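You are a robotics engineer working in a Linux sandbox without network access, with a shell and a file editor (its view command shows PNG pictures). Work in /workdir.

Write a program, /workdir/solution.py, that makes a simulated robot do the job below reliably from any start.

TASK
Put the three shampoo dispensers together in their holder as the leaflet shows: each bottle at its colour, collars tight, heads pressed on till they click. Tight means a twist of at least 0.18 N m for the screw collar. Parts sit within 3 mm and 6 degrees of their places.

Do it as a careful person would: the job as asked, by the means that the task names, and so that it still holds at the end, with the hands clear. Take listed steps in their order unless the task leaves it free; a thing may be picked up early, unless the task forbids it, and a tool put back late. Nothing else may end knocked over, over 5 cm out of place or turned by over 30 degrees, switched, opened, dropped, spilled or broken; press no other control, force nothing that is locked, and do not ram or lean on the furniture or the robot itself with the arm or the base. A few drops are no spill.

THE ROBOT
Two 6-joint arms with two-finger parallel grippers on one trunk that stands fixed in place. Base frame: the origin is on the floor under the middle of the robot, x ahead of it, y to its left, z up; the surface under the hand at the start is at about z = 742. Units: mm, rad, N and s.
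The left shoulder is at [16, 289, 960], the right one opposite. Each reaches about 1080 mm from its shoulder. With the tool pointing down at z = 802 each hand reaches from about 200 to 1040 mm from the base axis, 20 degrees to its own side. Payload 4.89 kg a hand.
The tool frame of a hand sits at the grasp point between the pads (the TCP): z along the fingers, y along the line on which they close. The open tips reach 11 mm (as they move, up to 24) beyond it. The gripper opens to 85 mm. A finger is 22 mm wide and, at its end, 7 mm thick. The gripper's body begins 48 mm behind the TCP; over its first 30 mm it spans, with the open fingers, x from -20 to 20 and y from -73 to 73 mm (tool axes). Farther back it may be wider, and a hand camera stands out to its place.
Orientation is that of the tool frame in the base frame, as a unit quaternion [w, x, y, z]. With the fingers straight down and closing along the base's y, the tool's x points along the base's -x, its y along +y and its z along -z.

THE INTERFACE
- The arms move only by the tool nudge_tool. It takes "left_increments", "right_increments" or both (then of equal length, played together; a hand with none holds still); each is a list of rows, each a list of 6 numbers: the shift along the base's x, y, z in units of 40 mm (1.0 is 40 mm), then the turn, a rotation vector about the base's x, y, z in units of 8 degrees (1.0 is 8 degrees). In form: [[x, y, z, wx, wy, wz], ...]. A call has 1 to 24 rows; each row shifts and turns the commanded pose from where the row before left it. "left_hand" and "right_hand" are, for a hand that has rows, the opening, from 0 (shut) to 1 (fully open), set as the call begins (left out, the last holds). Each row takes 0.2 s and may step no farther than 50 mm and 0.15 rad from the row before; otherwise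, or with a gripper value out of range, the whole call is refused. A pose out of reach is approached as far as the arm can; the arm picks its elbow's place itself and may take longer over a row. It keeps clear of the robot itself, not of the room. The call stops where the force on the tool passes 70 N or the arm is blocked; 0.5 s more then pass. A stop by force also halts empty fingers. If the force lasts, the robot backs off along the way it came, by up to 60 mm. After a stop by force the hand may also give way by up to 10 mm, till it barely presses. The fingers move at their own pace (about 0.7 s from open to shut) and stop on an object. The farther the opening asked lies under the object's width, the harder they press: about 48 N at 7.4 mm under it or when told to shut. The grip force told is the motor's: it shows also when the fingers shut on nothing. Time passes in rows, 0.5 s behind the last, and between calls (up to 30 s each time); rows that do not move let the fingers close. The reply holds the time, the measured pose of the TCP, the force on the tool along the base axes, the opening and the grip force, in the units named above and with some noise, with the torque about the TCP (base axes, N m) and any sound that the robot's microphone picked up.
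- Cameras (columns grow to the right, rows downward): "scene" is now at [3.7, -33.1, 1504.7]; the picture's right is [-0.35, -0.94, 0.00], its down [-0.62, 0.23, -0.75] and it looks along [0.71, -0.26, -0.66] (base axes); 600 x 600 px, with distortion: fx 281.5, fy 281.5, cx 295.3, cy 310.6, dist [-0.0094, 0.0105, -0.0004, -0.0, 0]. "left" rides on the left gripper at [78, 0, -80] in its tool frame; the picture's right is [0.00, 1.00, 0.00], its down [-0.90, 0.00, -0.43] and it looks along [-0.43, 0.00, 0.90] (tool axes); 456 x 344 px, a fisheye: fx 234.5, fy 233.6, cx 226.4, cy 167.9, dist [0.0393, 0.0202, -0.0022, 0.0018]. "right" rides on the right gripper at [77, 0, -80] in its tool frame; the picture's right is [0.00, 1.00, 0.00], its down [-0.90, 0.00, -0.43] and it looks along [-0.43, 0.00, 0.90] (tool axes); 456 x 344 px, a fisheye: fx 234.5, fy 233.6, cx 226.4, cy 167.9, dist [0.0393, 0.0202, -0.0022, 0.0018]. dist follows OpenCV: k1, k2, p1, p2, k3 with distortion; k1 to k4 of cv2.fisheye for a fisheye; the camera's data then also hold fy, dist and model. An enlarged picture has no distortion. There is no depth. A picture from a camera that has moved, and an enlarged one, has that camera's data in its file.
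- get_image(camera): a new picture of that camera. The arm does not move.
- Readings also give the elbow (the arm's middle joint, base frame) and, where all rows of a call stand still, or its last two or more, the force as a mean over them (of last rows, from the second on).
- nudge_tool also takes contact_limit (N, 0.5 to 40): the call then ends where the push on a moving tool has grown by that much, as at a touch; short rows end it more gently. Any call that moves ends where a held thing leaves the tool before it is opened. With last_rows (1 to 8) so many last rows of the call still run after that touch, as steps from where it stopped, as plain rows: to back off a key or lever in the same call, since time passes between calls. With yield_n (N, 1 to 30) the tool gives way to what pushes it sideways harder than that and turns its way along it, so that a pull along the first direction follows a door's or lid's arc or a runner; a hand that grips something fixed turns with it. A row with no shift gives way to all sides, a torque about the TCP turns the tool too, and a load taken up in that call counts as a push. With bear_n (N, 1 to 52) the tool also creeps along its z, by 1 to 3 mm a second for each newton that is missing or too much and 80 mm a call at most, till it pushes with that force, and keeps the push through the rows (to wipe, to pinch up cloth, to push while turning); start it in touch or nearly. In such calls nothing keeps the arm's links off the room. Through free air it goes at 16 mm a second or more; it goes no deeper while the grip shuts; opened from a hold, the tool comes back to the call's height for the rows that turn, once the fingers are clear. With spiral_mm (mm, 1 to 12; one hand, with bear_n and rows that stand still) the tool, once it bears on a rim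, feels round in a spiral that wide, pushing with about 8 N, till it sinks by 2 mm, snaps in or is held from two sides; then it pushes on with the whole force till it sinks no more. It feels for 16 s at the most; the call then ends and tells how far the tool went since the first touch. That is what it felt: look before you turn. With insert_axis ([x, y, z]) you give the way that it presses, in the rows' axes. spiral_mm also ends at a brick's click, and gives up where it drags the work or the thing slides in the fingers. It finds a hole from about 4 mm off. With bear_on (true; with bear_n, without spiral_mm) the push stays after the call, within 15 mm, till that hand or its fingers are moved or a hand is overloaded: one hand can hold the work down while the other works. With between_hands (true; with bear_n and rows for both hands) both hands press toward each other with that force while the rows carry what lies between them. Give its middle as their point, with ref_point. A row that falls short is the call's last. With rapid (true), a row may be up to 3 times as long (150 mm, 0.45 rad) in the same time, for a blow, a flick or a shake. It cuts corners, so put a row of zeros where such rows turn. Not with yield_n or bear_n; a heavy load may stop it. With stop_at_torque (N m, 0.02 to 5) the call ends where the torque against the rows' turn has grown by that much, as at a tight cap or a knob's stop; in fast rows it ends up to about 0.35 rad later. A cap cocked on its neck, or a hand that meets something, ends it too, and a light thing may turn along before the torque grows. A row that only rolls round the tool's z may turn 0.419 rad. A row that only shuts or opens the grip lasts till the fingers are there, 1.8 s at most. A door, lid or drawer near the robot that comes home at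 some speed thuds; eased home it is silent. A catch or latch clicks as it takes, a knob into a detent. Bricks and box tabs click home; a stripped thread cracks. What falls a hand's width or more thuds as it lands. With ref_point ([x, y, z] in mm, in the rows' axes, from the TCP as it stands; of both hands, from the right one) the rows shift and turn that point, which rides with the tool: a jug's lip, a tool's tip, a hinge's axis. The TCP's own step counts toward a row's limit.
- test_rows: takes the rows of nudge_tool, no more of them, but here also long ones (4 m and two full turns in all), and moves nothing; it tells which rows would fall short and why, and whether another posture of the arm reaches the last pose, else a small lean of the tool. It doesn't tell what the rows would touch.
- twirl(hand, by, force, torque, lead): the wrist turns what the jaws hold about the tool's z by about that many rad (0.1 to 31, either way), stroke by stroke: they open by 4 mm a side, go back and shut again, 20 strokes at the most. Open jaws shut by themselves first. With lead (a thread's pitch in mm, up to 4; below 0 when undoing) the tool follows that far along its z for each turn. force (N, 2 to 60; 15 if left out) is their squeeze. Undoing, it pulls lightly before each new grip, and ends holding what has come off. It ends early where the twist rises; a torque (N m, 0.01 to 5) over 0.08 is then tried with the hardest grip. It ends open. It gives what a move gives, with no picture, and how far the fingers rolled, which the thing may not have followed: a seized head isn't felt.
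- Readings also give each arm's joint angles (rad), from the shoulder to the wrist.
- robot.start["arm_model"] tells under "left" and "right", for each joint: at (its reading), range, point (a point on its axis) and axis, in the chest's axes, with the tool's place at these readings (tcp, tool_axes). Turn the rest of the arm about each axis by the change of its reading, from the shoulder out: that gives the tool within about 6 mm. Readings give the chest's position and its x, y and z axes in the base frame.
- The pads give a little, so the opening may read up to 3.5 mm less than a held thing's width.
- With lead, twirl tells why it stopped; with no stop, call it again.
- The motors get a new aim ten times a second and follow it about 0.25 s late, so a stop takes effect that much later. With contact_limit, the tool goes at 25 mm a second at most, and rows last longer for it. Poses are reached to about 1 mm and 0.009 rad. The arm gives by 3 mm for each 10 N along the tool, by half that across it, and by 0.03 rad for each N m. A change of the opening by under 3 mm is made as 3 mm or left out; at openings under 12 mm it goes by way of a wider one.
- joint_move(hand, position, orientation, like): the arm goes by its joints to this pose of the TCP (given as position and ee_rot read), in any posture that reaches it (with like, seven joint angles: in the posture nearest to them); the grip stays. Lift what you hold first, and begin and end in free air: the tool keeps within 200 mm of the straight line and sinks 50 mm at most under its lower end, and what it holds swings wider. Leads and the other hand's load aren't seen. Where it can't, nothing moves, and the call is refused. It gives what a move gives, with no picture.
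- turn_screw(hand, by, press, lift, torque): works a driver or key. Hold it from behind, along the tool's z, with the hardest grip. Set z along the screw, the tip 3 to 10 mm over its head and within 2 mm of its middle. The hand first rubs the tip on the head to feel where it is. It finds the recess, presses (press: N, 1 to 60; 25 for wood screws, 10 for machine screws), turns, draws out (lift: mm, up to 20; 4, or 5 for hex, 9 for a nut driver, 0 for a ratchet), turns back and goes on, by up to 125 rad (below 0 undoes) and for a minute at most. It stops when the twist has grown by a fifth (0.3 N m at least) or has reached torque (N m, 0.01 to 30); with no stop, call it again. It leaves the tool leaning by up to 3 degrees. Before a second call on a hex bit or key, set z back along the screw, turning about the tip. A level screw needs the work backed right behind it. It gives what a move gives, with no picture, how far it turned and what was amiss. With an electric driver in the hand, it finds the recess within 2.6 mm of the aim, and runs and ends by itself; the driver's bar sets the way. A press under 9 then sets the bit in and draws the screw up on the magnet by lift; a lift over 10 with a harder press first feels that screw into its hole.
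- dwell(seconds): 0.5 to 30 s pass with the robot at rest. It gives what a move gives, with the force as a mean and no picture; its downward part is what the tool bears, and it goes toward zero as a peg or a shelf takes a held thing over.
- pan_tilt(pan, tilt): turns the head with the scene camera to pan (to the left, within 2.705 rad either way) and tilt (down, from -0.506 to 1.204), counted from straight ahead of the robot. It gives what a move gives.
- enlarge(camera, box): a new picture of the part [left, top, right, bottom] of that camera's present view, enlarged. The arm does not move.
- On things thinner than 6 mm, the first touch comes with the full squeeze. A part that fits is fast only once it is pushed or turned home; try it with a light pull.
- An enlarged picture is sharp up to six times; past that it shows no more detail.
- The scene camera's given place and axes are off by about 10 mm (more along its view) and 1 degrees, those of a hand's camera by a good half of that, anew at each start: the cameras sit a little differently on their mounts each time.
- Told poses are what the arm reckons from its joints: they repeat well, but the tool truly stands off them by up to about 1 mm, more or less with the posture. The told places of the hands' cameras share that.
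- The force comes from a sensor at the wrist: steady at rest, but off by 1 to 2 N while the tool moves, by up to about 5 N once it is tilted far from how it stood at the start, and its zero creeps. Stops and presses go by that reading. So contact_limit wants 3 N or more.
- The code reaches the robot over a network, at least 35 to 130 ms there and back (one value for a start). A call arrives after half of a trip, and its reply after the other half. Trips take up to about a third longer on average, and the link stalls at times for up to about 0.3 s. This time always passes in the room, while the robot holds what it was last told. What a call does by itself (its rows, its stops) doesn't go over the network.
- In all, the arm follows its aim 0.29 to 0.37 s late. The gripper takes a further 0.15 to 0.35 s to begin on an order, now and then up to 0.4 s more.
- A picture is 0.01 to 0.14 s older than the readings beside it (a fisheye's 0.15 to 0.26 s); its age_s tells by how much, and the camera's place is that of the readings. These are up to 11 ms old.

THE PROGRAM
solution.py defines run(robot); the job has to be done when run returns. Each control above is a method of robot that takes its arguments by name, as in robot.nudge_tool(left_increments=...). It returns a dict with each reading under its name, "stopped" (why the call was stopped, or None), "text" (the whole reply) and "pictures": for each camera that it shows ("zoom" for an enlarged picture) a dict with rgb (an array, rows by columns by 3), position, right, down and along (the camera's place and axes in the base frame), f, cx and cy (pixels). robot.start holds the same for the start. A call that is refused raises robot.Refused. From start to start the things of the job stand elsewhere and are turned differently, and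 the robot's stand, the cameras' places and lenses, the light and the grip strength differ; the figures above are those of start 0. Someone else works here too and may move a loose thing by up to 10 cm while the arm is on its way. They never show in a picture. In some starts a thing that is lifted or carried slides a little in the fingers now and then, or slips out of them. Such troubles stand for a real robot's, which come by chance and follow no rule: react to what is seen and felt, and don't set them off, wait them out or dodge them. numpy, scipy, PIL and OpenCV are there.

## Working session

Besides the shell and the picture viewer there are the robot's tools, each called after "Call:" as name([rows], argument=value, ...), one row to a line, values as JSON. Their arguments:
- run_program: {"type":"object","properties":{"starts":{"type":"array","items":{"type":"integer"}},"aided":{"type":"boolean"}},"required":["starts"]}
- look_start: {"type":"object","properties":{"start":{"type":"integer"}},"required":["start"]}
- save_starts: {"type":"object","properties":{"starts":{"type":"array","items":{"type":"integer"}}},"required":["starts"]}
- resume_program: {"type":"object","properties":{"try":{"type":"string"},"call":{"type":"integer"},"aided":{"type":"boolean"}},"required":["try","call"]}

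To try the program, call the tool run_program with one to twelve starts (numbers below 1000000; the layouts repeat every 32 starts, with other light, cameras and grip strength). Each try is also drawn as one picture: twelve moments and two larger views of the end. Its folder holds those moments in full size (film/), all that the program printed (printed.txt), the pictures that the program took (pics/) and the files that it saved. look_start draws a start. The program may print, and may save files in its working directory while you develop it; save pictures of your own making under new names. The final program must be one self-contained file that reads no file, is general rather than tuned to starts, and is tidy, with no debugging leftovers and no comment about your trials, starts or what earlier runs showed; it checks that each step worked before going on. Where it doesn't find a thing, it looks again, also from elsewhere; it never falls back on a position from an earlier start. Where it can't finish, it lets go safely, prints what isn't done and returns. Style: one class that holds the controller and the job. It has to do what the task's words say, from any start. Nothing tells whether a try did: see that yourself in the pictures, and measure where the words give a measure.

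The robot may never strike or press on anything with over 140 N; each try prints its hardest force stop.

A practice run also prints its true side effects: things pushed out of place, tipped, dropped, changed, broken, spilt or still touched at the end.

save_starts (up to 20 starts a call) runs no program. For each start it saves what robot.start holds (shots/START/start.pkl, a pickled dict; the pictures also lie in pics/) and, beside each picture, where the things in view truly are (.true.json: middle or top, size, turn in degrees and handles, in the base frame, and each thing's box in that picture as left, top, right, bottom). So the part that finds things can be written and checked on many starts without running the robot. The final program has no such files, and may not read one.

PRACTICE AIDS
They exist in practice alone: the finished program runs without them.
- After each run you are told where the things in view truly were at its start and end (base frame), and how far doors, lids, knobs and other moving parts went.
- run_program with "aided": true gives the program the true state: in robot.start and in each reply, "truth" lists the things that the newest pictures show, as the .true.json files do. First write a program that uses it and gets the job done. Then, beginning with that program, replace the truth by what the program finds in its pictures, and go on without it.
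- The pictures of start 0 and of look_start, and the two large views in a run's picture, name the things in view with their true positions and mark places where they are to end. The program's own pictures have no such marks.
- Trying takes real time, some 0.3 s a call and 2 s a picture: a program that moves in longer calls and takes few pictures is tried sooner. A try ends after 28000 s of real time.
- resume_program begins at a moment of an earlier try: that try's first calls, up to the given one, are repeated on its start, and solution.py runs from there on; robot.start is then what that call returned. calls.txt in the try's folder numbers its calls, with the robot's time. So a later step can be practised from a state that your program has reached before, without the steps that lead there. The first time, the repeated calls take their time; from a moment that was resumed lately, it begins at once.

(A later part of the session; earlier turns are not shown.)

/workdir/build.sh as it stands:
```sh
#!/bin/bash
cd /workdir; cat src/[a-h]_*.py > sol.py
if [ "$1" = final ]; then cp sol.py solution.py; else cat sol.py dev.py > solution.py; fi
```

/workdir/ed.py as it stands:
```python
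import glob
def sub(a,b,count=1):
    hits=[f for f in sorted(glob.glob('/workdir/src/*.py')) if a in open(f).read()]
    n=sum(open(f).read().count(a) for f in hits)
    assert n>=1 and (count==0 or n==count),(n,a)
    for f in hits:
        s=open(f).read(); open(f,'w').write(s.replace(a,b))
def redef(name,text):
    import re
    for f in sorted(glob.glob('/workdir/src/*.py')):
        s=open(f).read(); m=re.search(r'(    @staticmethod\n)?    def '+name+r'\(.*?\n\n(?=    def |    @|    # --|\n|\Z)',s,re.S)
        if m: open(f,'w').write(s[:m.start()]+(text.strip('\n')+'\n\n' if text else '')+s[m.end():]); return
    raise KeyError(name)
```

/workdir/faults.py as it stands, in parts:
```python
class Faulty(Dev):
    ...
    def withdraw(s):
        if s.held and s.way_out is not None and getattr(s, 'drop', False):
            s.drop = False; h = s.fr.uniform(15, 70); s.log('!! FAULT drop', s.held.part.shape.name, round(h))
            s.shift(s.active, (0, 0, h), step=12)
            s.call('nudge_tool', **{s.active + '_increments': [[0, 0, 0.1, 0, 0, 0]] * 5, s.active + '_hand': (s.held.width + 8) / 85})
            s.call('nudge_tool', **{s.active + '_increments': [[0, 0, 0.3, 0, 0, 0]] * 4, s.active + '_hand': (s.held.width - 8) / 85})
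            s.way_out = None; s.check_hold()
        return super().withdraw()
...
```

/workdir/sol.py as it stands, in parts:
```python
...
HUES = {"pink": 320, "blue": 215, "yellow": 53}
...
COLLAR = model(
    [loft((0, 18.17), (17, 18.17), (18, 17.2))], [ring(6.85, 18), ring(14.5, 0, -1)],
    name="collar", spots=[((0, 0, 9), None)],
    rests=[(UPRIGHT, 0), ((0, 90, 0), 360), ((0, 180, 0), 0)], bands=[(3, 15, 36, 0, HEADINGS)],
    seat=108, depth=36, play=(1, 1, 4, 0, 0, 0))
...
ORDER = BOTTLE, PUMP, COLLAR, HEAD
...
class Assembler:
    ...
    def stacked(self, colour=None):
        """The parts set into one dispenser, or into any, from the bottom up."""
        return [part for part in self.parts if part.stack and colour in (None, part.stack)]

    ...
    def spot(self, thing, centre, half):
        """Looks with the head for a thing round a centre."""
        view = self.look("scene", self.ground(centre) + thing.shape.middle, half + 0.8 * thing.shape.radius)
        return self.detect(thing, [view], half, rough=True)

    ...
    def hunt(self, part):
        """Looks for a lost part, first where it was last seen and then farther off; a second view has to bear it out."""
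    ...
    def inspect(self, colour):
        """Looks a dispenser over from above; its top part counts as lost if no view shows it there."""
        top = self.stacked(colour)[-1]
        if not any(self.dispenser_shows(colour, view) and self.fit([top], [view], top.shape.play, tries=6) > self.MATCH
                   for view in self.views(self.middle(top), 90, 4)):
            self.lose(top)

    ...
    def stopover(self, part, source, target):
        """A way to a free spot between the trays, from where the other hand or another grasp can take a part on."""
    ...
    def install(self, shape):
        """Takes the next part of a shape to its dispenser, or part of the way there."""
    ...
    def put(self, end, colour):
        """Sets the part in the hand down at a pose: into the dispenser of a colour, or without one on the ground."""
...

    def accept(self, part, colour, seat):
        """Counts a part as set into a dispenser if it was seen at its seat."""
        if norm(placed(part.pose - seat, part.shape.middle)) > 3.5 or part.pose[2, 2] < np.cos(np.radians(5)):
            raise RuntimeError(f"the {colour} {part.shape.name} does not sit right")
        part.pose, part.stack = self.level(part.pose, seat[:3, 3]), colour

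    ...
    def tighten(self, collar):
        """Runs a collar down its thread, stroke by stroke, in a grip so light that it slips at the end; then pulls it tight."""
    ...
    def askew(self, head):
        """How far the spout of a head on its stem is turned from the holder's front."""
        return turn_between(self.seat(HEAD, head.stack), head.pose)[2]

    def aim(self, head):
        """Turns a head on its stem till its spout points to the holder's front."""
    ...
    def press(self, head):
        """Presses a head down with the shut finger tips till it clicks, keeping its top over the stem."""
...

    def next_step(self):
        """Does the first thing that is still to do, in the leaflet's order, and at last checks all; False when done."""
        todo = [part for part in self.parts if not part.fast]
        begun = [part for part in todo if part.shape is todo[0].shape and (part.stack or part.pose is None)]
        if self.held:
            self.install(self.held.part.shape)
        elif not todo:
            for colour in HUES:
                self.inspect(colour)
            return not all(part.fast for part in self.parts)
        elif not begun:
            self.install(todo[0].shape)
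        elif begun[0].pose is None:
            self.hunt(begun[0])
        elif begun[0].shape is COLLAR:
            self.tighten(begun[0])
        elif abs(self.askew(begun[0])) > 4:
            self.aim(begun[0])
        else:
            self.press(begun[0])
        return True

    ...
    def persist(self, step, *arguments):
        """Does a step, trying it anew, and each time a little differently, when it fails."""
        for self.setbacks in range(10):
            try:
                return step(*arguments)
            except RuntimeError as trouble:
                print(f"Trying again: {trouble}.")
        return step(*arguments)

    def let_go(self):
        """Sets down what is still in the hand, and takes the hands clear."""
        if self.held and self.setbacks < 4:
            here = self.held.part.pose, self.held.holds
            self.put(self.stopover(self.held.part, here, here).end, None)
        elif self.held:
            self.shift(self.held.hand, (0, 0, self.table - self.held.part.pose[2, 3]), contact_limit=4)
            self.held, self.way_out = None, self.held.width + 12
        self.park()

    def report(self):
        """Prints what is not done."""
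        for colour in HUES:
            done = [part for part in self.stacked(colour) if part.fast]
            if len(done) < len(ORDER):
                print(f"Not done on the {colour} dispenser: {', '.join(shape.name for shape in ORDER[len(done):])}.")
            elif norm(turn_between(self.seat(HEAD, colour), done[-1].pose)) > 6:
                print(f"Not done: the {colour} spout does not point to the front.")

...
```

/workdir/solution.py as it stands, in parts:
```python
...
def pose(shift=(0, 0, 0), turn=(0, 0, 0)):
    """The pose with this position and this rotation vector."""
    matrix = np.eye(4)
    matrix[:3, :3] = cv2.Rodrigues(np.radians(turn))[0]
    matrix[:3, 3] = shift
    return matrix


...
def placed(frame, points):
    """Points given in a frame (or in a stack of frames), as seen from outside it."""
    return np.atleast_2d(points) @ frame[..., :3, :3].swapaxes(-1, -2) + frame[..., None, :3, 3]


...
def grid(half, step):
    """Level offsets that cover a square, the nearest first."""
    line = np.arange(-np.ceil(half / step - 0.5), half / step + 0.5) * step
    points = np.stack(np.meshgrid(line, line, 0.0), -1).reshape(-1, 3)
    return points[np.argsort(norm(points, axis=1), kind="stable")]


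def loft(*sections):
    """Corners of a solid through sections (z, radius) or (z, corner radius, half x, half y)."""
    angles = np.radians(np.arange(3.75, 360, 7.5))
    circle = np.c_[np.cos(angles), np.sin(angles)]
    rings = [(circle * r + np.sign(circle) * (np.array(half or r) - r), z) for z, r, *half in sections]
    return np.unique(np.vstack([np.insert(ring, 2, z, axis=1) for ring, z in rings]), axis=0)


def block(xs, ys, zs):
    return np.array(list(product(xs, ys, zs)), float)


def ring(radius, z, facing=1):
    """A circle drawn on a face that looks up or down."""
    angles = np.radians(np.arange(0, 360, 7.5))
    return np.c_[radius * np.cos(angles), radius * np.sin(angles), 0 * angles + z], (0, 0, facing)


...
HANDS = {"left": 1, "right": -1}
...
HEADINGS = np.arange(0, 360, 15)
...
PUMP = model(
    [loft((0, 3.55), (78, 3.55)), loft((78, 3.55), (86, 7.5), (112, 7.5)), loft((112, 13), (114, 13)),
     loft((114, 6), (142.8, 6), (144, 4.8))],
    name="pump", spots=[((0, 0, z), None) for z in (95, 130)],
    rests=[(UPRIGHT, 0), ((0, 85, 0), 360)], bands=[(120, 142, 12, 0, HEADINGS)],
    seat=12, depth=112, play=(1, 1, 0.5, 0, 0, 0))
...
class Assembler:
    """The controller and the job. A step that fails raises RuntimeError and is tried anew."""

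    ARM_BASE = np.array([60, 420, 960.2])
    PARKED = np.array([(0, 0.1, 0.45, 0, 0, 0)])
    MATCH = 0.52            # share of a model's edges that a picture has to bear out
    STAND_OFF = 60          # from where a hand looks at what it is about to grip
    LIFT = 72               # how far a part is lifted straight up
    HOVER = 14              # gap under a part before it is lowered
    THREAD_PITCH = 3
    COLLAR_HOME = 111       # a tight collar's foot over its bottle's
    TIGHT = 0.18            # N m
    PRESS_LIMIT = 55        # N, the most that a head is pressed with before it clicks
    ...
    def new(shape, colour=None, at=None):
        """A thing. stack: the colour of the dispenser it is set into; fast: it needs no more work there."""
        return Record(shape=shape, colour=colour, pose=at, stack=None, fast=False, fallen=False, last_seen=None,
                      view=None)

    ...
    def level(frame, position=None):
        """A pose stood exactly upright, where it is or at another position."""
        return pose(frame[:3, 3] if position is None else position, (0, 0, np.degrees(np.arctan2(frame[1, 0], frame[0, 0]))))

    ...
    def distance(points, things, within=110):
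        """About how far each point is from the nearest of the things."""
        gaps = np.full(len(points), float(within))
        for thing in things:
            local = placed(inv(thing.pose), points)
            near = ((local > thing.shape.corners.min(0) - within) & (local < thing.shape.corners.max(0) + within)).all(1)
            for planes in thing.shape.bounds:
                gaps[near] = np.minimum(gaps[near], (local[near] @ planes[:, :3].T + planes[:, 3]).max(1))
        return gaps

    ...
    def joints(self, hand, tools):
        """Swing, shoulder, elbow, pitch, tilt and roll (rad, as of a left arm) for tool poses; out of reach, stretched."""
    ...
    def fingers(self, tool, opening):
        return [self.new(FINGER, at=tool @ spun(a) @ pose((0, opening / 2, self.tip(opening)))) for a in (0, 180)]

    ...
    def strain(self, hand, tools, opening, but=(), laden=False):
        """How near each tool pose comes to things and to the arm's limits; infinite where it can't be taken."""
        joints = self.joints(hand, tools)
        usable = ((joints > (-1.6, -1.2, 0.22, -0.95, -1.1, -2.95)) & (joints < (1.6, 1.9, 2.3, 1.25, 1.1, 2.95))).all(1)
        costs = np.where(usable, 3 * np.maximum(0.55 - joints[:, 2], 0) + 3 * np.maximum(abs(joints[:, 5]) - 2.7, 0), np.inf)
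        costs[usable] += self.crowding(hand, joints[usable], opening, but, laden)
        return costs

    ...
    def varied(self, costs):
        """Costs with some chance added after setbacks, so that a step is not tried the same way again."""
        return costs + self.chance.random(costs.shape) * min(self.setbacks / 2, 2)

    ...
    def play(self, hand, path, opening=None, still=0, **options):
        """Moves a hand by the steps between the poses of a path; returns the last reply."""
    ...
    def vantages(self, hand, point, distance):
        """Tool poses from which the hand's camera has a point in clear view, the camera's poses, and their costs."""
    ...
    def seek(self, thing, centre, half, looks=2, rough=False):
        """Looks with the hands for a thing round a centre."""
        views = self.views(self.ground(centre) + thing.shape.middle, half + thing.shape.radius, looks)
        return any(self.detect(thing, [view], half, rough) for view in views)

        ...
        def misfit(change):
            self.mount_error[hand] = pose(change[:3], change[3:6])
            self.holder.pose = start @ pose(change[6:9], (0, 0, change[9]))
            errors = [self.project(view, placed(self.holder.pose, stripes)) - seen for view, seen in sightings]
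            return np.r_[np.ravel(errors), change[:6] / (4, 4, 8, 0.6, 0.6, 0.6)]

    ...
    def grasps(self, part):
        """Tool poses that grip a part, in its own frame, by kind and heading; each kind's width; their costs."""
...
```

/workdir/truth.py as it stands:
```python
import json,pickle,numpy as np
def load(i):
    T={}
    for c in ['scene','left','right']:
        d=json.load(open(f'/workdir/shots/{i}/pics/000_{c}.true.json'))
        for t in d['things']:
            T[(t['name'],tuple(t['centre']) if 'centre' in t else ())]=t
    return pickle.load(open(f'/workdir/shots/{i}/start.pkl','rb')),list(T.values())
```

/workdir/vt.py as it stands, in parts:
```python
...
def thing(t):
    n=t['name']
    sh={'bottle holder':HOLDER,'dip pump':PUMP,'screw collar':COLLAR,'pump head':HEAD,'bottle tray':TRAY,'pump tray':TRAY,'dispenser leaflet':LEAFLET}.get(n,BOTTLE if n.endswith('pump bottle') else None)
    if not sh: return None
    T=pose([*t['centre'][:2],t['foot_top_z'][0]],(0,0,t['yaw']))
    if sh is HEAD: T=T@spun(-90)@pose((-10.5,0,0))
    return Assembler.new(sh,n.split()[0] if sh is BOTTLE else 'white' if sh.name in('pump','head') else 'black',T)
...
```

Call:
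run_program(starts=[6,8,13,17,20,23], aided=true)

```text
start 6: the program ran to its end; ended at 1007 s after 558 calls; force stops 0; side effects: none; picture: runs/029_start6/film.png
truly, at the start (base frame, mm): bottle holder middle [795.0, -23.0, 758.0], turned 114.0 degrees; pink pump bottle middle [792.0, -261.0, 804.0], turned 105.0 degrees; dip pump middle [696.0, 185.0, 814.0], turned 99.0 degrees; blue pump bottle middle [858.0, -360.0, 804.0], turned 94.0 degrees; dip pump middle [683.0, 259.0, 814.0], turned 99.0 degrees; yellow pump bottle middle [945.0, -235.0, 804.0], turned 110.0 degrees; dip pump middle [671.0, 332.0, 814.0], turned 99.0 degrees; screw collar middle [779.0, 198.0, 751.0], turned -81.0 degrees; pump head middle [864.0, 212.0, 753.0], turned 99.0 degrees; screw collar middle [767.0, 272.0, 751.0], turned -81.0 degrees; pump head middle [852.0, 286.0, 753.0], turned 99.0 degrees; screw collar middle [755.0, 346.0, 751.0], turned -81.0 degrees; pump head middle [839.0, 360.0, 753.0], turned 99.0 degrees; dispenser leaflet middle [548.0, -70.0, 871.0], turned 100.0 degrees; pump tray middle [762.0, 272.0, 768.0], turned 99.0 degrees; bottle tray middle [886.0, -298.0, 745.0], turned 101.0 degrees
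truly, at the end (base frame, mm): bottle holder middle [795.0, -23.0, 758.0], turned 114.0 degrees; pink pump bottle middle [828.0, -98.0, 810.0], turned 115.0 degrees; dip pump middle [795.0, -24.0, 832.0], turned 98.0 degrees; blue pump bottle middle [795.0, -23.0, 810.0], turned 115.0 degrees; dip pump middle [828.0, -99.0, 832.0], turned 141.0 degrees; yellow pump bottle middle [763.0, 52.0, 810.0], turned 112.0 degrees; dip pump middle [762.0, 52.0, 832.0], turned 94.0 degrees; screw collar middle [795.0, -23.0, 868.0], turned -123.0 degrees; pump head middle [838.0, -94.0, 902.0], turned 113.0 degrees; screw collar middle [828.0, -98.0, 868.0], turned -99.0 degrees; pump head middle [805.0, -19.0, 902.0], turned 114.0 degrees; screw collar middle [763.0, 52.0, 868.0], turned -69.0 degrees; pump head middle [772.0, 56.0, 902.0], turned 113.0 degrees
Trying again: a pump slipped out of the fingers.
Trying again: a collar slipped out of the fingers.
Trying again: a head slipped out of the fingers.

start 8: the program ran to its end; ended at 964 s after 532 calls; force stops 0; side effects: none; picture: runs/029_start8/film.png
truly, at the start (base frame, mm): bottle holder middle [819.0, -14.0, 751.0], turned 89.0 degrees; pink pump bottle middle [816.0, -290.0, 797.0], turned 109.0 degrees; dip pump middle [710.0, 183.0, 807.0], turned 103.0 degrees; blue pump bottle middle [888.0, -384.0, 797.0], turned 98.0 degrees; dip pump middle [694.0, 257.0, 807.0], turned 103.0 degrees; yellow pump bottle middle [967.0, -255.0, 797.0], turned 114.0 degrees; dip pump middle [677.0, 330.0, 807.0], turned 103.0 degrees; screw collar middle [793.0, 202.0, 744.0], turned -77.0 degrees; pump head middle [877.0, 221.0, 746.0], turned 103.0 degrees; screw collar middle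 [777.0, 275.0, 744.0], turned -77.0 degrees; pump head middle [860.0, 294.0, 746.0], turned 103.0 degrees; screw collar middle [760.0, 348.0, 744.0], turned -77.0 degrees; pump head middle [844.0, 367.0, 746.0], turned 103.0 degrees; dispenser leaflet middle [580.0, -66.0, 864.0], turned 103.0 degrees; bottle tray middle [912.0, -321.0, 738.0], turned 105.0 degrees; pump tray middle [772.0, 274.0, 761.0], turned 103.0 degrees
truly, at the end (base frame, mm): bottle holder middle [819.0, -14.0, 751.0], turned 89.0 degrees; pink pump bottle middle [818.0, -97.0, 803.0], turned 88.0 degrees; blue pump bottle middle [819.0, -14.0, 803.0], turned 90.0 degrees; dip pump middle [820.0, -14.0, 825.0], turned 109.0 degrees; yellow pump bottle middle [820.0, 68.0, 803.0], turned 87.0 degrees; dip pump middle [820.0, 68.0, 825.0], turned 101.0 degrees; screw collar middle [819.0, -14.0, 861.0], turned -89.0 degrees; pump head middle [831.0, 68.0, 895.0], turned 90.0 degrees; screw collar middle [820.0, 68.0, 861.0], turned -89.0 degrees; pump head middle [829.0, -97.0, 895.0], turned 89.0 degrees; screw collar middle [818.0, -97.0, 861.0], turned -89.0 degrees; pump head middle [830.0, -14.0, 895.0], turned 89.0 degrees
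Trying again: a collar slipped out of the fingers.
Trying again: a head slipped out of the fingers.

start 13: the program ran to its end; ended at 1034 s after 537 calls; force stops 0; side effects: none; picture: runs/029_start13/film.png
truly, at the start (base frame, mm): bottle holder middle [813.0, 14.0, 769.0], turned 74.0 degrees; pink pump bottle middle [806.0, -248.0, 815.0], turned 106.0 degrees; dip pump middle [695.0, 216.0, 825.0], turned 101.0 degrees; blue pump bottle middle [873.0, -346.0, 815.0], turned 95.0 degrees; dip pump middle [681.0, 290.0, 825.0], turned 101.0 degrees; yellow pump bottle middle [958.0, -221.0, 815.0], turned 111.0 degrees; dip pump middle [667.0, 363.0, 825.0], turned 101.0 degrees; screw collar middle [779.0, 232.0, 762.0], turned -79.0 degrees; pump head middle [863.0, 248.0, 764.0], turned 101.0 degrees; screw collar middle [764.0, 306.0, 762.0], turned -79.0 degrees; pump head middle [849.0, 322.0, 764.0], turned 101.0 degrees; screw collar middle [750.0, 379.0, 762.0], turned -79.0 degrees; pump head middle [834.0, 396.0, 764.0], turned 101.0 degrees; dispenser leaflet middle [557.0, -29.0, 882.0], turned 101.0 degrees; pump tray middle [759.0, 305.0, 779.0], turned 101.0 degrees; bottle tray middle [901.0, -284.0, 756.0], turned 102.0 degrees
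truly, at the end (base frame, mm): bottle holder middle [813.0, 14.0, 769.0], turned 74.0 degrees; pink pump bottle middle [790.0, -65.0, 821.0], turned 72.0 degrees; dip pump middle [813.0, 14.0, 843.0], turned 116.0 degrees; blue pump bottle middle [814.0, 14.0, 821.0], turned 73.0 degrees; dip pump middle [791.0, -65.0, 843.0], turned 91.0 degrees; yellow pump bottle middle [837.0, 93.0, 821.0], turned 72.0 degrees; dip pump middle [837.0, 93.0, 843.0], turned 98.0 degrees; screw collar middle [790.0, -65.0, 879.0], turned -102.0 degrees; pump head middle [847.0, 90.0, 913.0], turned 72.0 degrees; screw collar middle [837.0, 93.0, 879.0], turned -91.0 degrees; pump head middle [824.0, 11.0, 913.0], turned 74.0 degrees; screw collar middle [814.0, 14.0, 879.0], turned -90.0 degrees; pump head middle [801.0, -68.0, 913.0], turned 75.0 degrees
Trying again: a pump slipped out of the fingers.
Trying again: a collar slipped out of the fingers.
Trying again: a head slipped out of the fingers.

start 17: the program ran to its end; ended at 1131 s after 647 calls; force stops 0; side effects: none; picture: runs/029_start17/film.png
truly, at the start (base frame, mm): bottle holder middle [842.0, -80.0, 770.0], turned 97.0 degrees; pink pump bottle middle [740.0, -321.0, 816.0], turned 94.0 degrees; dip pump middle [754.0, 150.0, 826.0], turned 89.0 degrees; blue pump bottle middle [785.0, -431.0, 816.0], turned 83.0 degrees; dip pump middle [756.0, 225.0, 826.0], turned 89.0 degrees; yellow pump bottle middle [895.0, -326.0, 816.0], turned 99.0 degrees; dip pump middle [758.0, 300.0, 826.0], turned 89.0 degrees; screw collar middle [839.0, 148.0, 763.0], turned -91.0 degrees; pump head middle [925.0, 145.0, 765.0], turned 89.0 degrees; screw collar middle [841.0, 222.0,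 763.0], turned -91.0 degrees; pump head middle [927.0, 220.0, 765.0], turned 89.0 degrees; screw collar middle [843.0, 297.0, 763.0], turned -91.0 degrees; pump head middle [929.0, 295.0, 765.0], turned 89.0 degrees; dispenser leaflet middle [566.0, -35.0, 882.0], turned 88.0 degrees; pump tray middle [836.0, 223.0, 779.0], turned 89.0 degrees; bottle tray middle [825.0, -376.0, 757.0], turned 90.0 degrees
truly, at the end (base frame, mm): bottle holder middle [842.0, -80.0, 770.0], turned 97.0 degrees; pink pump bottle middle [853.0, -162.0, 822.0], turned 96.0 degrees; dip pump middle [843.0, -80.0, 844.0], turned 97.0 degrees; blue pump bottle middle [842.0, -80.0, 822.0], turned 98.0 degrees; dip pump middle [833.0, 1.0, 844.0], turned 85.0 degrees; yellow pump bottle middle [832.0, 2.0, 822.0], turned 96.0 degrees; dip pump middle [853.0, -162.0, 844.0], turned 96.0 degrees; screw collar middle [832.0, 2.0, 880.0], turned -103.0 degrees; pump head middle [853.0, -79.0, 914.0], turned 98.0 degrees; screw collar middle [842.0, -80.0, 880.0], turned -109.0 degrees; pump head middle [843.0, 3.0, 914.0], turned 96.0 degrees; screw collar middle [853.0, -162.0, 880.0], turned -94.0 degrees; pump head middle [864.0, -160.0, 913.0], turned 97.0 degrees
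Trying again: a pump slipped out of the fingers.
Trying again: a collar slipped out of the fingers.
Trying again: a head slipped out of the fingers.

start 20: the program ran to its end; ended at 1017 s after 517 calls; force stops 0; side effects: none; picture: runs/029_start20/film.png
truly, at the start (base frame, mm): bottle holder middle [812.0, 4.0, 766.0], turned -73.0 degrees; pink pump bottle middle [875.0, 251.0, 812.0], turned -86.0 degrees; dip pump middle [918.0, -207.0, 822.0], turned -89.0 degrees; blue pump bottle middle [829.0, 361.0, 812.0], turned -97.0 degrees; dip pump middle [920.0, -282.0, 822.0], turned -89.0 degrees; yellow pump bottle middle [720.0, 255.0, 812.0], turned -81.0 degrees; dip pump middle [922.0, -357.0, 822.0], turned -89.0 degrees; screw collar middle [833.0, -209.0, 759.0], turned 91.0 degrees; pump head middle [747.0, -211.0, 761.0], turned -89.0 degrees; screw collar middle [835.0, -284.0, 759.0], turned 91.0 degrees; pump head middle [749.0, -286.0, 761.0], turned -89.0 degrees; screw collar middle [837.0, -359.0, 759.0], turned 91.0 degrees; pump head middle [751.0, -361.0, 761.0], turned -89.0 degrees; pump tray middle [840.0, -284.0, 775.0], turned -89.0 degrees; bottle tray middle [790.0, 305.0, 753.0], turned -90.0 degrees
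truly, at the end (base frame, mm): bottle holder middle [812.0, 4.0, 766.0], turned -73.0 degrees; pink pump bottle middle [788.0, 82.0, 818.0], turned -75.0 degrees; blue pump bottle middle [812.0, 4.0, 818.0], turned -73.0 degrees; yellow pump bottle middle [836.0, -75.0, 818.0], turned -75.0 degrees; dip pump middle [836.0, -74.0, 840.0], turned -89.0 degrees; screw collar middle [836.0, -75.0, 876.0], turned 97.0 degrees; pump head middle [778.0, 79.0, 910.0], turned -73.0 degrees; screw collar middle [812.0, 4.0, 876.0], turned 86.0 degrees; pump head middle [826.0, -77.0, 910.0], turned -73.0 degrees; screw collar middle [788.0, 82.0, 876.0], turned 84.0 degrees; pump head middle [802.0, 1.0, 909.0], turned -73.0 degrees
Trying again: a collar slipped out of the fingers.
Trying again: a head slipped out of the fingers.

start 23: the program ran to its end; ended at 984 s after 531 calls; force stops 0; side effects: none; picture: runs/029_start23/film.png
truly, at the start (base frame, mm): bottle holder middle [821.0, -10.0, 757.0], turned 81.0 degrees; pink pump bottle middle [787.0, -259.0, 803.0], turned 96.0 degrees; dip pump middle [741.0, 195.0, 813.0], turned 95.0 degrees; blue pump bottle middle [836.0, -367.0, 803.0], turned 85.0 degrees; dip pump middle [735.0, 270.0, 813.0], turned 95.0 degrees; yellow pump bottle middle [942.0, -258.0, 803.0], turned 101.0 degrees; dip pump middle [729.0, 345.0, 813.0], turned 95.0 degrees; screw collar middle [825.0, 202.0, 750.0], turned -85.0 degrees; pump head middle [911.0, 209.0, 752.0], turned 95.0 degrees; screw collar middle [819.0, 277.0, 750.0], turned -85.0 degrees; pump head middle [905.0, 284.0, 752.0], turned 95.0 degrees; screw collar middle [813.0, 351.0, 750.0], turned -85.0 degrees; pump head middle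 [899.0, 358.0, 752.0], turned 95.0 degrees; dispenser leaflet middle [577.0, -34.0, 869.0], turned 95.0 degrees; bottle tray middle [874.0, -311.0, 744.0], turned 92.0 degrees; pink ribbon drawer middle [365.0, -585.0, 1034.0], slid to 0.0 (shut 0.0, open 117.0)
truly, at the end (base frame, mm): bottle holder middle [821.0, -10.0, 757.0], turned 81.0 degrees; pink pump bottle middle [810.0, -92.0, 809.0], turned 80.0 degrees; dip pump middle [822.0, -11.0, 831.0], turned 104.0 degrees; blue pump bottle middle [822.0, -11.0, 809.0], turned 82.0 degrees; dip pump middle [810.0, -92.0, 831.0], turned 99.0 degrees; yellow pump bottle middle [834.0, 71.0, 809.0], turned 80.0 degrees; screw collar middle [834.0, 71.0, 867.0], turned -117.0 degrees; pump head middle [844.0, 68.0, 900.0], turned 81.0 degrees; screw collar middle [810.0, -92.0, 867.0], turned -102.0 degrees; pump head middle [833.0, -12.0, 901.0], turned 81.0 degrees; screw collar middle [822.0, -11.0, 867.0], turned -89.0 degrees; pump head middle [820.0, -94.0, 901.0], turned 81.0 degrees
truly, parts that move: pink ribbon drawer slides from 0 (shut) to 117 (open) mm: 0 at the start, 0 to 0 on the way, 0 at the end
Trying again: a collar slipped out of the fingers.
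Trying again: a head slipped out of the fingers.
```

```bash
cd /workdir && for d in runs/029*; do echo $d; grep -a "FAULT" $d/log.txt | sed 's/  */ /g; s/!! FAULT//' | cut -c1-60 | tr '\n' ';'; echo; done; n=$(grep -a "FAULT turn" runs/029_start8/log.txt | awk '{print $1}'); W=220 ./lg 29 8 $n $((n+10))
```

```text
runs/029_start13
 123 260  drop pump 17; 172 350  drop collar 66; 361 758  drop head 54; 375 787  skew 12; 515 998  turn clicked head 0.6725263309948666; 526 1016  now -2.528553378641988; 536 1029  now -0.3439253143187024;
runs/029_start17
 103 204  drop pump 20; 409 720  drop collar 66; 482 873  skew 12; 571 999  drop head 35; 623 1082  turn clicked head -0.5622526885868081; 634 1105  now -2.804619106864046; 645 1124  now 0.6125261872965347;
runs/029_start20
 277 584  drop collar 28; 353 748  drop head 62; 367 778  skew 12; 494 968  turn clicked head 0.8516054874075021; 505 992  now -3.007596856530881; 516 1012  now -0.22052552818898152;
runs/029_start23
 220 438  drop collar 17; 370 740  skew 12; 418 803  drop head 46; 509 945  turn clicked head 1.7569745907258187; 520 965  now -4.439104162429652; 530 978  now 0.9339769838346209;
runs/029_start6
 121 233  drop pump 69; 327 626  drop collar 29; 400 774  skew -12; 486 897  drop head 21; 537 974  turn clicked head 0.14655411455989548; 547 989  now -2.9348127001902684; 557 1002  now 0.16593696101288874;
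runs/029_start8
 300 583  drop collar 29; 373 732  skew 12; 460 848  drop head 27; 511 929  turn clicked head 0.3035303508613531; 521 946  now -2.6324418353035277; 531 958  now -0.057534507576877655;
 511 929 fit holder 13 [511] 0.72 share 0.49 moved [-0.1 -0.2 -0] [0 0 0.1] [818.8 -13.5 750.2] yaw 89.4 tilt 0.0 ERR [-0.2 0.5 -0.8] true yaw 89.0 tilt 0
 511 929 fit bottle 4 [511] 0.65 share 0.35 moved [0.1 -0.1 0] [-0 0 0.6] [819.8 68.4 802.3] yaw -2.1 tilt 0.0 ERR [-0.2 0.4 -0.7] true yaw 87.0 tilt 0
 511 929 fit head 1 [511] 0.70 share 1.00 moved [0.2 -0.1 -0.3] [-0.6 -0.3 0.4] [819.7 68.3 894.2] yaw 0.7 tilt 0.4 ERR [-0.8 0.4 -0.8] true yaw 90.0 tilt 0
 511 929 !! FAULT turn clicked head 0.3035303508613531
 511 929 > aim head [1293s cpu 105]
 512 935 ~ l 21 [-9.4 -100.5 -157.1 30 -12.1 -102.4] _hand=39 p [804.6 -18.9 972.4] F [-0.5 0.5 0.1] T [-0.11, -0.02, -0.02] w 39.3 g 0.1 
 513 935 fit head 1 [513] 0.78 share 1.00 moved [-0 -0.7 0.3] [-0.7 -0.3 0.1] [819.5 -14.7 894.7] yaw -0.2 tilt 0.7 ERR [-0 0.2 -0.1] true yaw 90.0 tilt 1
 514 936 ~ l 1 [1.4 0.7 -10 -0.3 0 -0] p [805.5 -17.7 962.3] F [-0.7 0.4 0.1] T [-0.07, -0.09, -0.01] w 39.3 g 0.1 
 515 939 ~ l 3 [11.1 2.3 -48.7 -0.3 0 -0.2] contact_limit=8 p [817.4 -16.1 913.3] F [-0.6 0.3 -0.1] T [-0.06, -0.09, 0.0] w 39.3 g 0.1 
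 516 939 fit head 1 [516] 0.78 share 1.00 moved [0.2 -0.2 -0.4] [-0.1 -0.2 0.1] [819.6 -14.9 894.3] yaw -0.1 tilt 0.9 ERR [0.1 0.1 -0.5] true yaw 90.0 tilt 1
 517 942 ~ l 1 [0 0 0 0 0 0] _hand=17 p [817.3 -16.2 913.6] F [-0.7 0.3 0.1] T [-0.09, -0.13, -0.02] w 24.8 g 42.2 
 518 943 ~ l 2 [-0.1 0.2 -0 0 0 -3.5] stop_at_torque=0.35 p [817.2 -15.8 913.7] F [-0.8 0.9 0.5] T [-0.08, -0.05, 0.1] w 24.8 g 42.1 
 519 944 ~ l 1 [0 0 0 0 0 0] _hand=39 p [817.2 -15.8 913.8] F [-0.7 0.3 0.2] T [0.0, -0.08, 0.02] w 38.8 g 0.1 
 520 946 ~ l 6 [-13 -2.4 58.5 0 0 0] p [804.8 -18.3 972] F [-0.7 0.2 -0.1] T [-0.03, -0.07, -0.01] w 38.8 g 0.1 
 521 946 fit head 1 [521] 0.80 share 1.00 moved [-0.6 0.7 0.5] [0 0.1 0.4] [819.1 -14.2 894.8] yaw -3.2 tilt 0.8 ERR [-0.4 0.2 -0] true yaw 86.0 tilt 1
 521 946 !! FAULT now -2.6324418353035277
 521 946 > aim head [1312s cpu 106]
```

```bash
cd /workdir && python - <<'EOF'
from ed import *
redef('next_step','''
    def check_all(self):
        """Looks the finished dispensers over; tells whether all is as it should be."""
        for colour in HUES:
            head = self.stacked(colour)[-1]
            self.inspect(colour)
            head.fast = head.fast and abs(self.askew(head)) < 5
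        return all(part.fast for part in self.parts)

    def next_step(self):
        """Does the first thing that is still to do, in the leaflet's order; False when all is done."""
        todo = [part for part in self.parts if not part.fast]
        if not todo:
            return not self.check_all()
        shape = todo[0].shape
        begun = next((part for part in todo if part.shape is shape and (part.stack or part.pose is None)), None)
        if begun and begun.pose is None:
            self.hunt(begun)
        elif self.held and (begun or self.held.part.shape is not shape):
            self.set_aside()
        elif not begun:
            self.install(shape)
        elif shape is COLLAR:
            self.tighten(begun)
        elif abs(self.askew(begun)) > 4:
            self.aim(begun)
        else:
            self.press(begun)
        return True
''')
sub('''    def accept(self, part''','''    def set_aside(self):
        """Sets the part in the hand down on a free spot."""
        here = self.held.part.pose, self.held.holds
        self.put(self.stopover(self.held.part, here, here).end, None)

    def accept(self, part''')
sub('''            here = self.held.part.pose, self.held.holds
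            self.put(self.stopover(self.held.part, here, here).end, None)
        elif''','''            self.set_aside()
        elif''')
redef('report','''
    def report(self):
        """Prints what is not done."""
        for colour in HUES:
            missing = ORDER[sum(part.fast for part in self.stacked(colour)):]
            if missing:
                print(f"Not done on the {colour} dispenser: {', '.join(shape.name for shape in missing)}.")
''')
sub('''        except RuntimeError as trouble:
            print(f"Giving up''','''        except Exception as trouble:
            print(f"Giving up''')
EOF
./build.sh; awk 'length>120 {print FILENAME":"FNR": "$0}' src/*.py | sed 's/src.//'
```

```text
b_shapes.py:9: # rests: the ways it can lie, upright first, as (x, y, z turns; the turn about the vertical after which it looks the same).
b_shapes.py:35:      loft(*[(17.05 + side * z, r, 15.4 + r, 2.95 + r) for z, r in ((3.4, 0.4), (3, 1.1), (2.3, 1.5)) for side in (-1, 1)])
b_shapes.py:48:     [np.r_[block((-210, 210), (-96, -93), [3]), block((-210, 210), (55, 58), [265])], block((-210, 210), (-96, 96), (0, 3))]
b_shapes.py:53:     spots=[(way * (130 + out, 160 + out, 0), shade) for way in grid(1, 1)[1:] for out, shade in ((-22, "dark"), (22, "light"))])
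c_arm.py:64:         return pose(frame[:3, 3] if position is None else position, (0, 0, np.degrees(np.arctan2(frame[1, 0], frame[0, 0]))))
c_arm.py:87:             near = ((local > thing.shape.corners.min(0) - within) & (local < thing.shape.corners.max(0) + within)).all(1)
c_arm.py:100:         """Swing, shoulder, elbow, pitch, tilt and roll (rad, as of a left arm) for tool poses; out of reach, stretched."""
c_arm.py:158:         gaps = np.min([gaps, centres[..., 2] - floor, norm(centres[:, :, None] - resting, axis=3).min(2) - 85], 0) - radii
c_arm.py:164:         usable = ((joints > (-1.6, -1.2, 0.22, -0.95, -1.1, -2.95)) & (joints < (1.6, 1.9, 2.3, 1.25, 1.1, 2.95))).all(1)
c_arm.py:165:         costs = np.where(usable, 3 * np.maximum(0.55 - joints[:, 2], 0) + 3 * np.maximum(abs(joints[:, 5]) - 2.7, 0), np.inf)
c_arm.py:225:         """Moves a hand straight through free air to a pose, and shifts it till its tips or its load's foot are there."""
c_arm.py:240:         """A free way to a tool pose, led by the joints; the arm lifts at either end and swings aside as far as it must."""
d_vision.py:105:         where = offsets[1:-1] + peak * (offsets[1] - offsets[0]) * (after - before) / (4 * at - 2 * before - 2 * after + 1e-6)
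d_vision.py:160:                 good.append({"white": (value > 60) & (saturation < 0.35), "black": (value < 150) & (value * saturation < 40),
e_find.py:73:         tools, eyes, costs = (np.concatenate(both) for both in zip(*(self.vantages(hand, centre, d) for d in (250, 330))))
e_find.py:97:         errors = misfit(least_squares(lambda change: misfit(change - 100), np.full(10, 100.0), loss="soft_l1", diff_step=1e-4).x - 100)
e_find.py:129:             if not any(self.seek(tray, centre, 90) for centre in placed(self.leaflet.pose, grid(130, 130) + (300 * side, -280, 0))):
f_job.py:6:         """Looks for a lost part, first where it was last seen and then farther off; a second view has to bear it out."""
f_job.py:153:         spots = spots[np.argsort(self.varied(ways / 200 + self.chance.random(len(spots)) / 2))[:5 if part.fallen else 10]]
f_job.py:154:         for spot, (rest, period) in product(spots, self.rests(shape)[shape is PUMP:2 if part.fallen or shape is PUMP else 1]):
f_job.py:176:         loose = [self.held.part] if self.held else [part for part in self.parts if part.shape is shape and not part.stack]
f_job.py:180:         ways = {(k, colour): self.link(shape, sources[k], targets[colour]) for k, part in enumerate(loose) for colour in self.seats(part)}
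f_job.py:181:         pairings = [list(enumerate(order)) for order in permutations(seats, len(loose)) if set(enumerate(order)) <= set(ways)]
f_job.py:224:         shifts = placed(self.level(over, (0, 0, 0)), block((0, -25, -50, -75, 50, 110, 170), (0, -70, 70), (0, 25, 100)))
f_job.py:229:             screens = [self.new(self.held.part.shape, at=tools[k] @ self.held.grip), *self.fingers(tools[k], self.held.width)]
f_job.py:266:         self.shift(hand, (0, 0, end[2, 3] - 1 - slack - part.pose[2, 3]), step=2 if stiff or slack else 10, contact_limit=15 if stiff else 6)
f_job.py:292:         """The hand and grasp for the longest free stroke on a collar, and how far it may turn back and forward from there."""
f_job.py:296:             costs = np.roll(self.strain(list(HANDS)[k], collar.pose @ grasps[kind], widths[kind] + 12, [collar]), -entry)
f_job.py:297:             back, forward = (HEADINGS[np.r_[side > costs.min() + 1.2, True].argmax()] for side in (costs[1:], costs[:0:-1]))
f_job.py:308:         return self.play(hand, [pose((0, 0, self.THREAD_PITCH * a / 360), (0, 0, a)) @ start for a in angles], **options)
f_job.py:331:         """Runs a collar down its thread, stroke by stroke, in a grip so light that it slips at the end; then pulls it tight."""
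```

```bash
cd /workdir && python - <<'EOF'
from ed import *
sub('# rests: the ways it can lie, upright first, as (x, y, z turns; the turn about the vertical after which it looks the same).',
    '# rests: the ways it can lie, upright first, as (x, y, z turns; the period of its looks about the vertical).')
sub('''     loft(*[(17.05 + side * z, r, 15.4 + r, 2.95 + r) for z, r in ((3.4, 0.4), (3, 1.1), (2.3, 1.5)) for side in (-1, 1)])
     + (17, 0, 0)], [ring(6.3, 0, -1)],''','''     loft(*[(17.05 + side * z, r, 15.4 + r, 2.95 + r)
            for z, r in ((3.4, 0.4), (3, 1.1), (2.3, 1.5)) for side in (-1, 1)]) + (17, 0, 0)],
    [ring(6.3, 0, -1)],''')
sub('''(55, 58), [265])], block((-210, 210), (-96, 96), (0, 3))]''','''(55, 58), [265])],
     block((-210, 210), (-96, 96), (0, 3))]''')
sub('''    spots=[(way * (130 + out, 160 + out, 0), shade) for way''','''    spots=[(way * (130 + out, 160 + out, 0), shade)
           for way''')
sub('''        return pose(frame[:3, 3] if position is None else position, (0, 0, np.degrees(np.arctan2(frame[1, 0], frame[0, 0]))))''',
'''        yaw = np.degrees(np.arctan2(frame[1, 0], frame[0, 0]))
        return pose(frame[:3, 3] if position is None else position, (0, 0, yaw))''')
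sub('''            local = placed(inv(thing.pose), points)
            near = ((local > thing.shape.corners.min(0) - within) & (local < thing.shape.corners.max(0) + within)).all(1)''',
'''            local, corners = placed(inv(thing.pose), points), thing.shape.corners
            near = ((local > corners.min(0) - within) & (local < corners.max(0) + within)).all(1)''')
sub('"""Swing, shoulder, elbow, pitch, tilt and roll (rad, as of a left arm) for tool poses; out of reach, stretched."""',
    '"""Swing, shoulder, elbow, pitch, tilt and roll (rad, as of a left arm); stretched for poses out of reach."""')
sub('''        gaps = np.min([gaps, centres[..., 2] - floor, norm(centres[:, :, None] - resting, axis=3).min(2) - 85], 0) - radii''',
'''        to_other = norm(centres[:, :, None] - resting, axis=3).min(2) - 85
        gaps = np.min([gaps, centres[..., 2] - floor, to_other], 0) - radii''')
sub('''        usable = ((joints > (-1.6, -1.2, 0.22, -0.95, -1.1, -2.95)) & (joints < (1.6, 1.9, 2.3, 1.25, 1.1, 2.95))).all(1)
        costs = np.where(usable, 3 * np.maximum(0.55 - joints[:, 2], 0) + 3 * np.maximum(abs(joints[:, 5]) - 2.7, 0), np.inf)''',
'''        usable = ((joints > self.JOINT_LIMITS[0]) & (joints < self.JOINT_LIMITS[1])).all(1)
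        stretched, wound = np.maximum(0.55 - joints[:, 2], 0), np.maximum(abs(joints[:, 5]) - 2.7, 0)
        costs = np.where(usable, 3 * (stretched + wound), np.inf)''')
sub('''    PARKED = np''','''    JOINT_LIMITS = (-1.6, -1.2, 0.22, -0.95, -1.1, -2.95), (1.6, 1.9, 2.3, 1.25, 1.1, 2.95)
    PARKED = np''')
sub('"""Moves a hand straight through free air to a pose, and shifts it till its tips or its load\'s foot are there."""',
    '"""Moves a hand straight to a pose in free air, and shifts it till its tips or its load\'s foot are there."""')
sub('"""A free way to a tool pose, led by the joints; the arm lifts at either end and swings aside as far as it must."""',
    '"""A free way to a tool pose, led by the joints; the arm lifts at either end and swings aside if it must."""')
sub('''        where = offsets[1:-1] + peak * (offsets[1] - offsets[0]) * (after - before) / (4 * at - 2 * before - 2 * after + 1e-6)''',
'''        between = peak * (after - before) / (4 * at - 2 * before - 2 * after + 1e-6)
        where = offsets[1:-1] + between * (offsets[1] - offsets[0])''')
sub('''(saturation < 0.35), "black":''','''(saturation < 0.35),
                             "black":''')
sub('''        tools, eyes, costs = (np.concatenate(both) for both in zip(*(self.vantages(hand, centre, d) for d in (250, 330))))''',
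'''        near, far = self.vantages(hand, centre, 250), self.vantages(hand, centre, 330)
        tools, eyes, costs = (np.concatenate(both) for both in zip(near, far))''')
sub('''        errors = misfit(least_squares(lambda change: misfit(change - 100), np.full(10, 100.0), loss="soft_l1", diff_step=1e-4).x - 100)''',
'''        bias = np.full(10, 100.0)       # the solver's trial steps are relative, so it cannot set out from zero
        errors = misfit(least_squares(lambda x: misfit(x - bias), bias, loss="soft_l1", diff_step=1e-4).x - bias)''')
sub('''            if not any(self.seek(tray, centre, 90) for centre in placed(self.leaflet.pose, grid(130, 130) + (300 * side, -280, 0))):''',
'''            centres = placed(self.leaflet.pose, grid(130, 130) + (300 * side, -280, 0))
            if not any(self.seek(tray, centre, 90) for centre in centres):''')
sub('"""Looks for a lost part, first where it was last seen and then farther off; a second view has to bear it out."""',
    '"""Looks for a lost part where it was last seen, then farther off; a second view has to bear it out."""')
sub('''        spots = spots[np.argsort(self.varied(ways / 200 + self.chance.random(len(spots)) / 2))[:5 if part.fallen else 10]]
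        for spot, (rest, period) in product(spots, self.rests(shape)[shape is PUMP:2 if part.fallen or shape is PUMP else 1]):''',
'''        spots = spots[np.argsort(self.varied(ways / 200 + self.chance.random(len(spots)) / 2))]
        standing, lying = self.rests(shape)[:2]
        rests = [lying] if shape is PUMP else [standing, lying] if part.fallen else [standing]
        for spot, (rest, period) in product(spots[:5 if part.fallen else 10], rests):''')
sub('''        loose = [self.held.part] if self.held else [part for part in self.parts if part.shape is shape and not part.stack]
''','''        loose = [part for part in self.parts if part.shape is shape and not part.stack]
        loose = [self.held.part] if self.held else loose
''')
sub('''targets[colour]) for k, part in enumerate(loose) for''','''targets[colour])
                for k, part in enumerate(loose) for''')
sub('''        pairings = [list(enumerate(order)) for order in permutations(seats, len(loose)) if set(enumerate(order)) <= set(ways)]''',
'''        pairings = [list(enumerate(order)) for order in permutations(seats, len(loose))
                    if set(enumerate(order)) <= set(ways)]''')
sub('''        shifts = placed(self.level(over, (0, 0, 0)), block((0, -25, -50, -75, 50, 110, 170), (0, -70, 70), (0, 25, 100)))''',
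'''        shifts = block((0, -25, -50, -75, 50, 110, 170), (0, -70, 70), (0, 25, 100))
        shifts = placed(self.level(over, (0, 0, 0)), shifts)''')
sub('''            screens = [self.new(self.held.part.shape, at=tools[k] @ self.held.grip), *self.fingers(tools[k], self.held.width)]''',
'''            load = self.new(self.held.part.shape, at=tools[k] @ self.held.grip)
            screens = [load, *self.fingers(tools[k], self.held.width)]''')
sub('''part.pose[2, 3]), step=2 if stiff or slack''','''part.pose[2, 3]),
                   step=2 if stiff or slack''')
sub('"""The hand and grasp for the longest free stroke on a collar, and how far it may turn back and forward from there."""',
    '"""The hand and grasp for the longest free stroke on a collar, and how far it may turn back and forward."""')
sub('''            costs = np.roll(self.strain(list(HANDS)[k], collar.pose @ grasps[kind], widths[kind] + 12, [collar]), -entry)
            back, forward = (HEADINGS[np.r_[side > costs.min() + 1.2, True].argmax()] for side in (costs[1:], costs[:0:-1]))''',
'''            costs = self.strain(list(HANDS)[k], collar.pose @ grasps[kind], widths[kind] + 12, [collar])
            barred = np.roll(costs > costs.min() + 1.2, -entry)
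            back, forward = (HEADINGS[np.r_[side, True].argmax()] for side in (barred[1:], barred[:0:-1]))''')
sub('''        return self.play(hand, [pose((0, 0, self.THREAD_PITCH * a / 360), (0, 0, a)) @ start for a in angles], **options)''',
'''        path = [pose((0, 0, self.THREAD_PITCH * a / 360), (0, 0, a)) @ start for a in angles]
        return self.play(hand, path, **options)''')
sub('"""Runs a collar down its thread, stroke by stroke, in a grip so light that it slips at the end; then pulls it tight."""',
    '"""Runs a collar down its thread in strokes, gripped so lightly that it slips at the end; pulls it tight."""')
EOF
./build.sh final; awk 'length>120 {print FILENAME":"FNR": "$0}' src/*.py; python -m pyflakes solution.py 2>&1 | head; python -m pycodestyle --max-line-length=120 solution.py 2>&1 | head; wc solution.py; export OMP_NUM_THREADS=1 OPENBLAS_NUM_THREADS=1; tail -22 fake.py; time python fake.py 0 2 22 26 2>&1 | tail
```

```text
python3.13: No module named pyflakes
python3.13: No module named pycodestyle
 1318  9086 74598 solution.py
    def pick(s,part,hold):
        g=s.grasps(part.shape); s.ev.append(f'{part.shape.name[0].upper()}{"lr"[hold[0]]}{s.lean(g[0][hold[1:]])}'+'n'*int(g[1][hold[1]]==27)); super().pick(part,hold)
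    def stand_in(s,*a): s.ev.append('STANDIN'); return super().stand_in(*a)
    def stopover(s,*a): s.ev.append('RELAY'); return super().stopover(*a)
    def next_step(s):
        try: return super().next_step()
        except RuntimeError as e: s.ev.append(f'<{e}>'); raise
    def go(s):
        try:
            for _ in range(50):
                if not s.persist(s.next_step): s.park(); return 'ok'
            return 'LOOP'
        except RuntimeError as e: return 'FAIL'
sol.print=lambda *a:None
def one(i):
    t=time.time(); f=Fake(i)
    if f.missing: return f'{i} missing {f.missing}'
    r=f.go(); return f'{i} {r} {f.t:.0f}s cpu{time.time()-t:.0f} '+' '.join(e for k,e in enumerate(f.ev) if e not in('REACH',) or f.ev[k-1]!=e)
if __name__=='__main__':
    from multiprocessing import Pool
    with Pool(2) as p:
        for r in p.imap(one,list(map(int,sys.argv[1:])) or range(32)): print(r[:420],flush=True)

The above exception was the direct cause of the following exception:

Traceback (most recent call last):
  File "/workdir/fake.py", line 71, in <module>
    for r in p.imap(one,list(map(int,sys.argv[1:])) or range(32)): print(r[:420],flush=True)
             ~~~~~~^^^^^^^^^^^^^^^^^^^^^^^^^^^^^^^^^^^^^^^^^^^^^^
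AttributeError: 'types.SimpleNamespace' object has no attribute 'shape'
real	0m1.233s
user	0m1.697s
sys	0m0.110s
```

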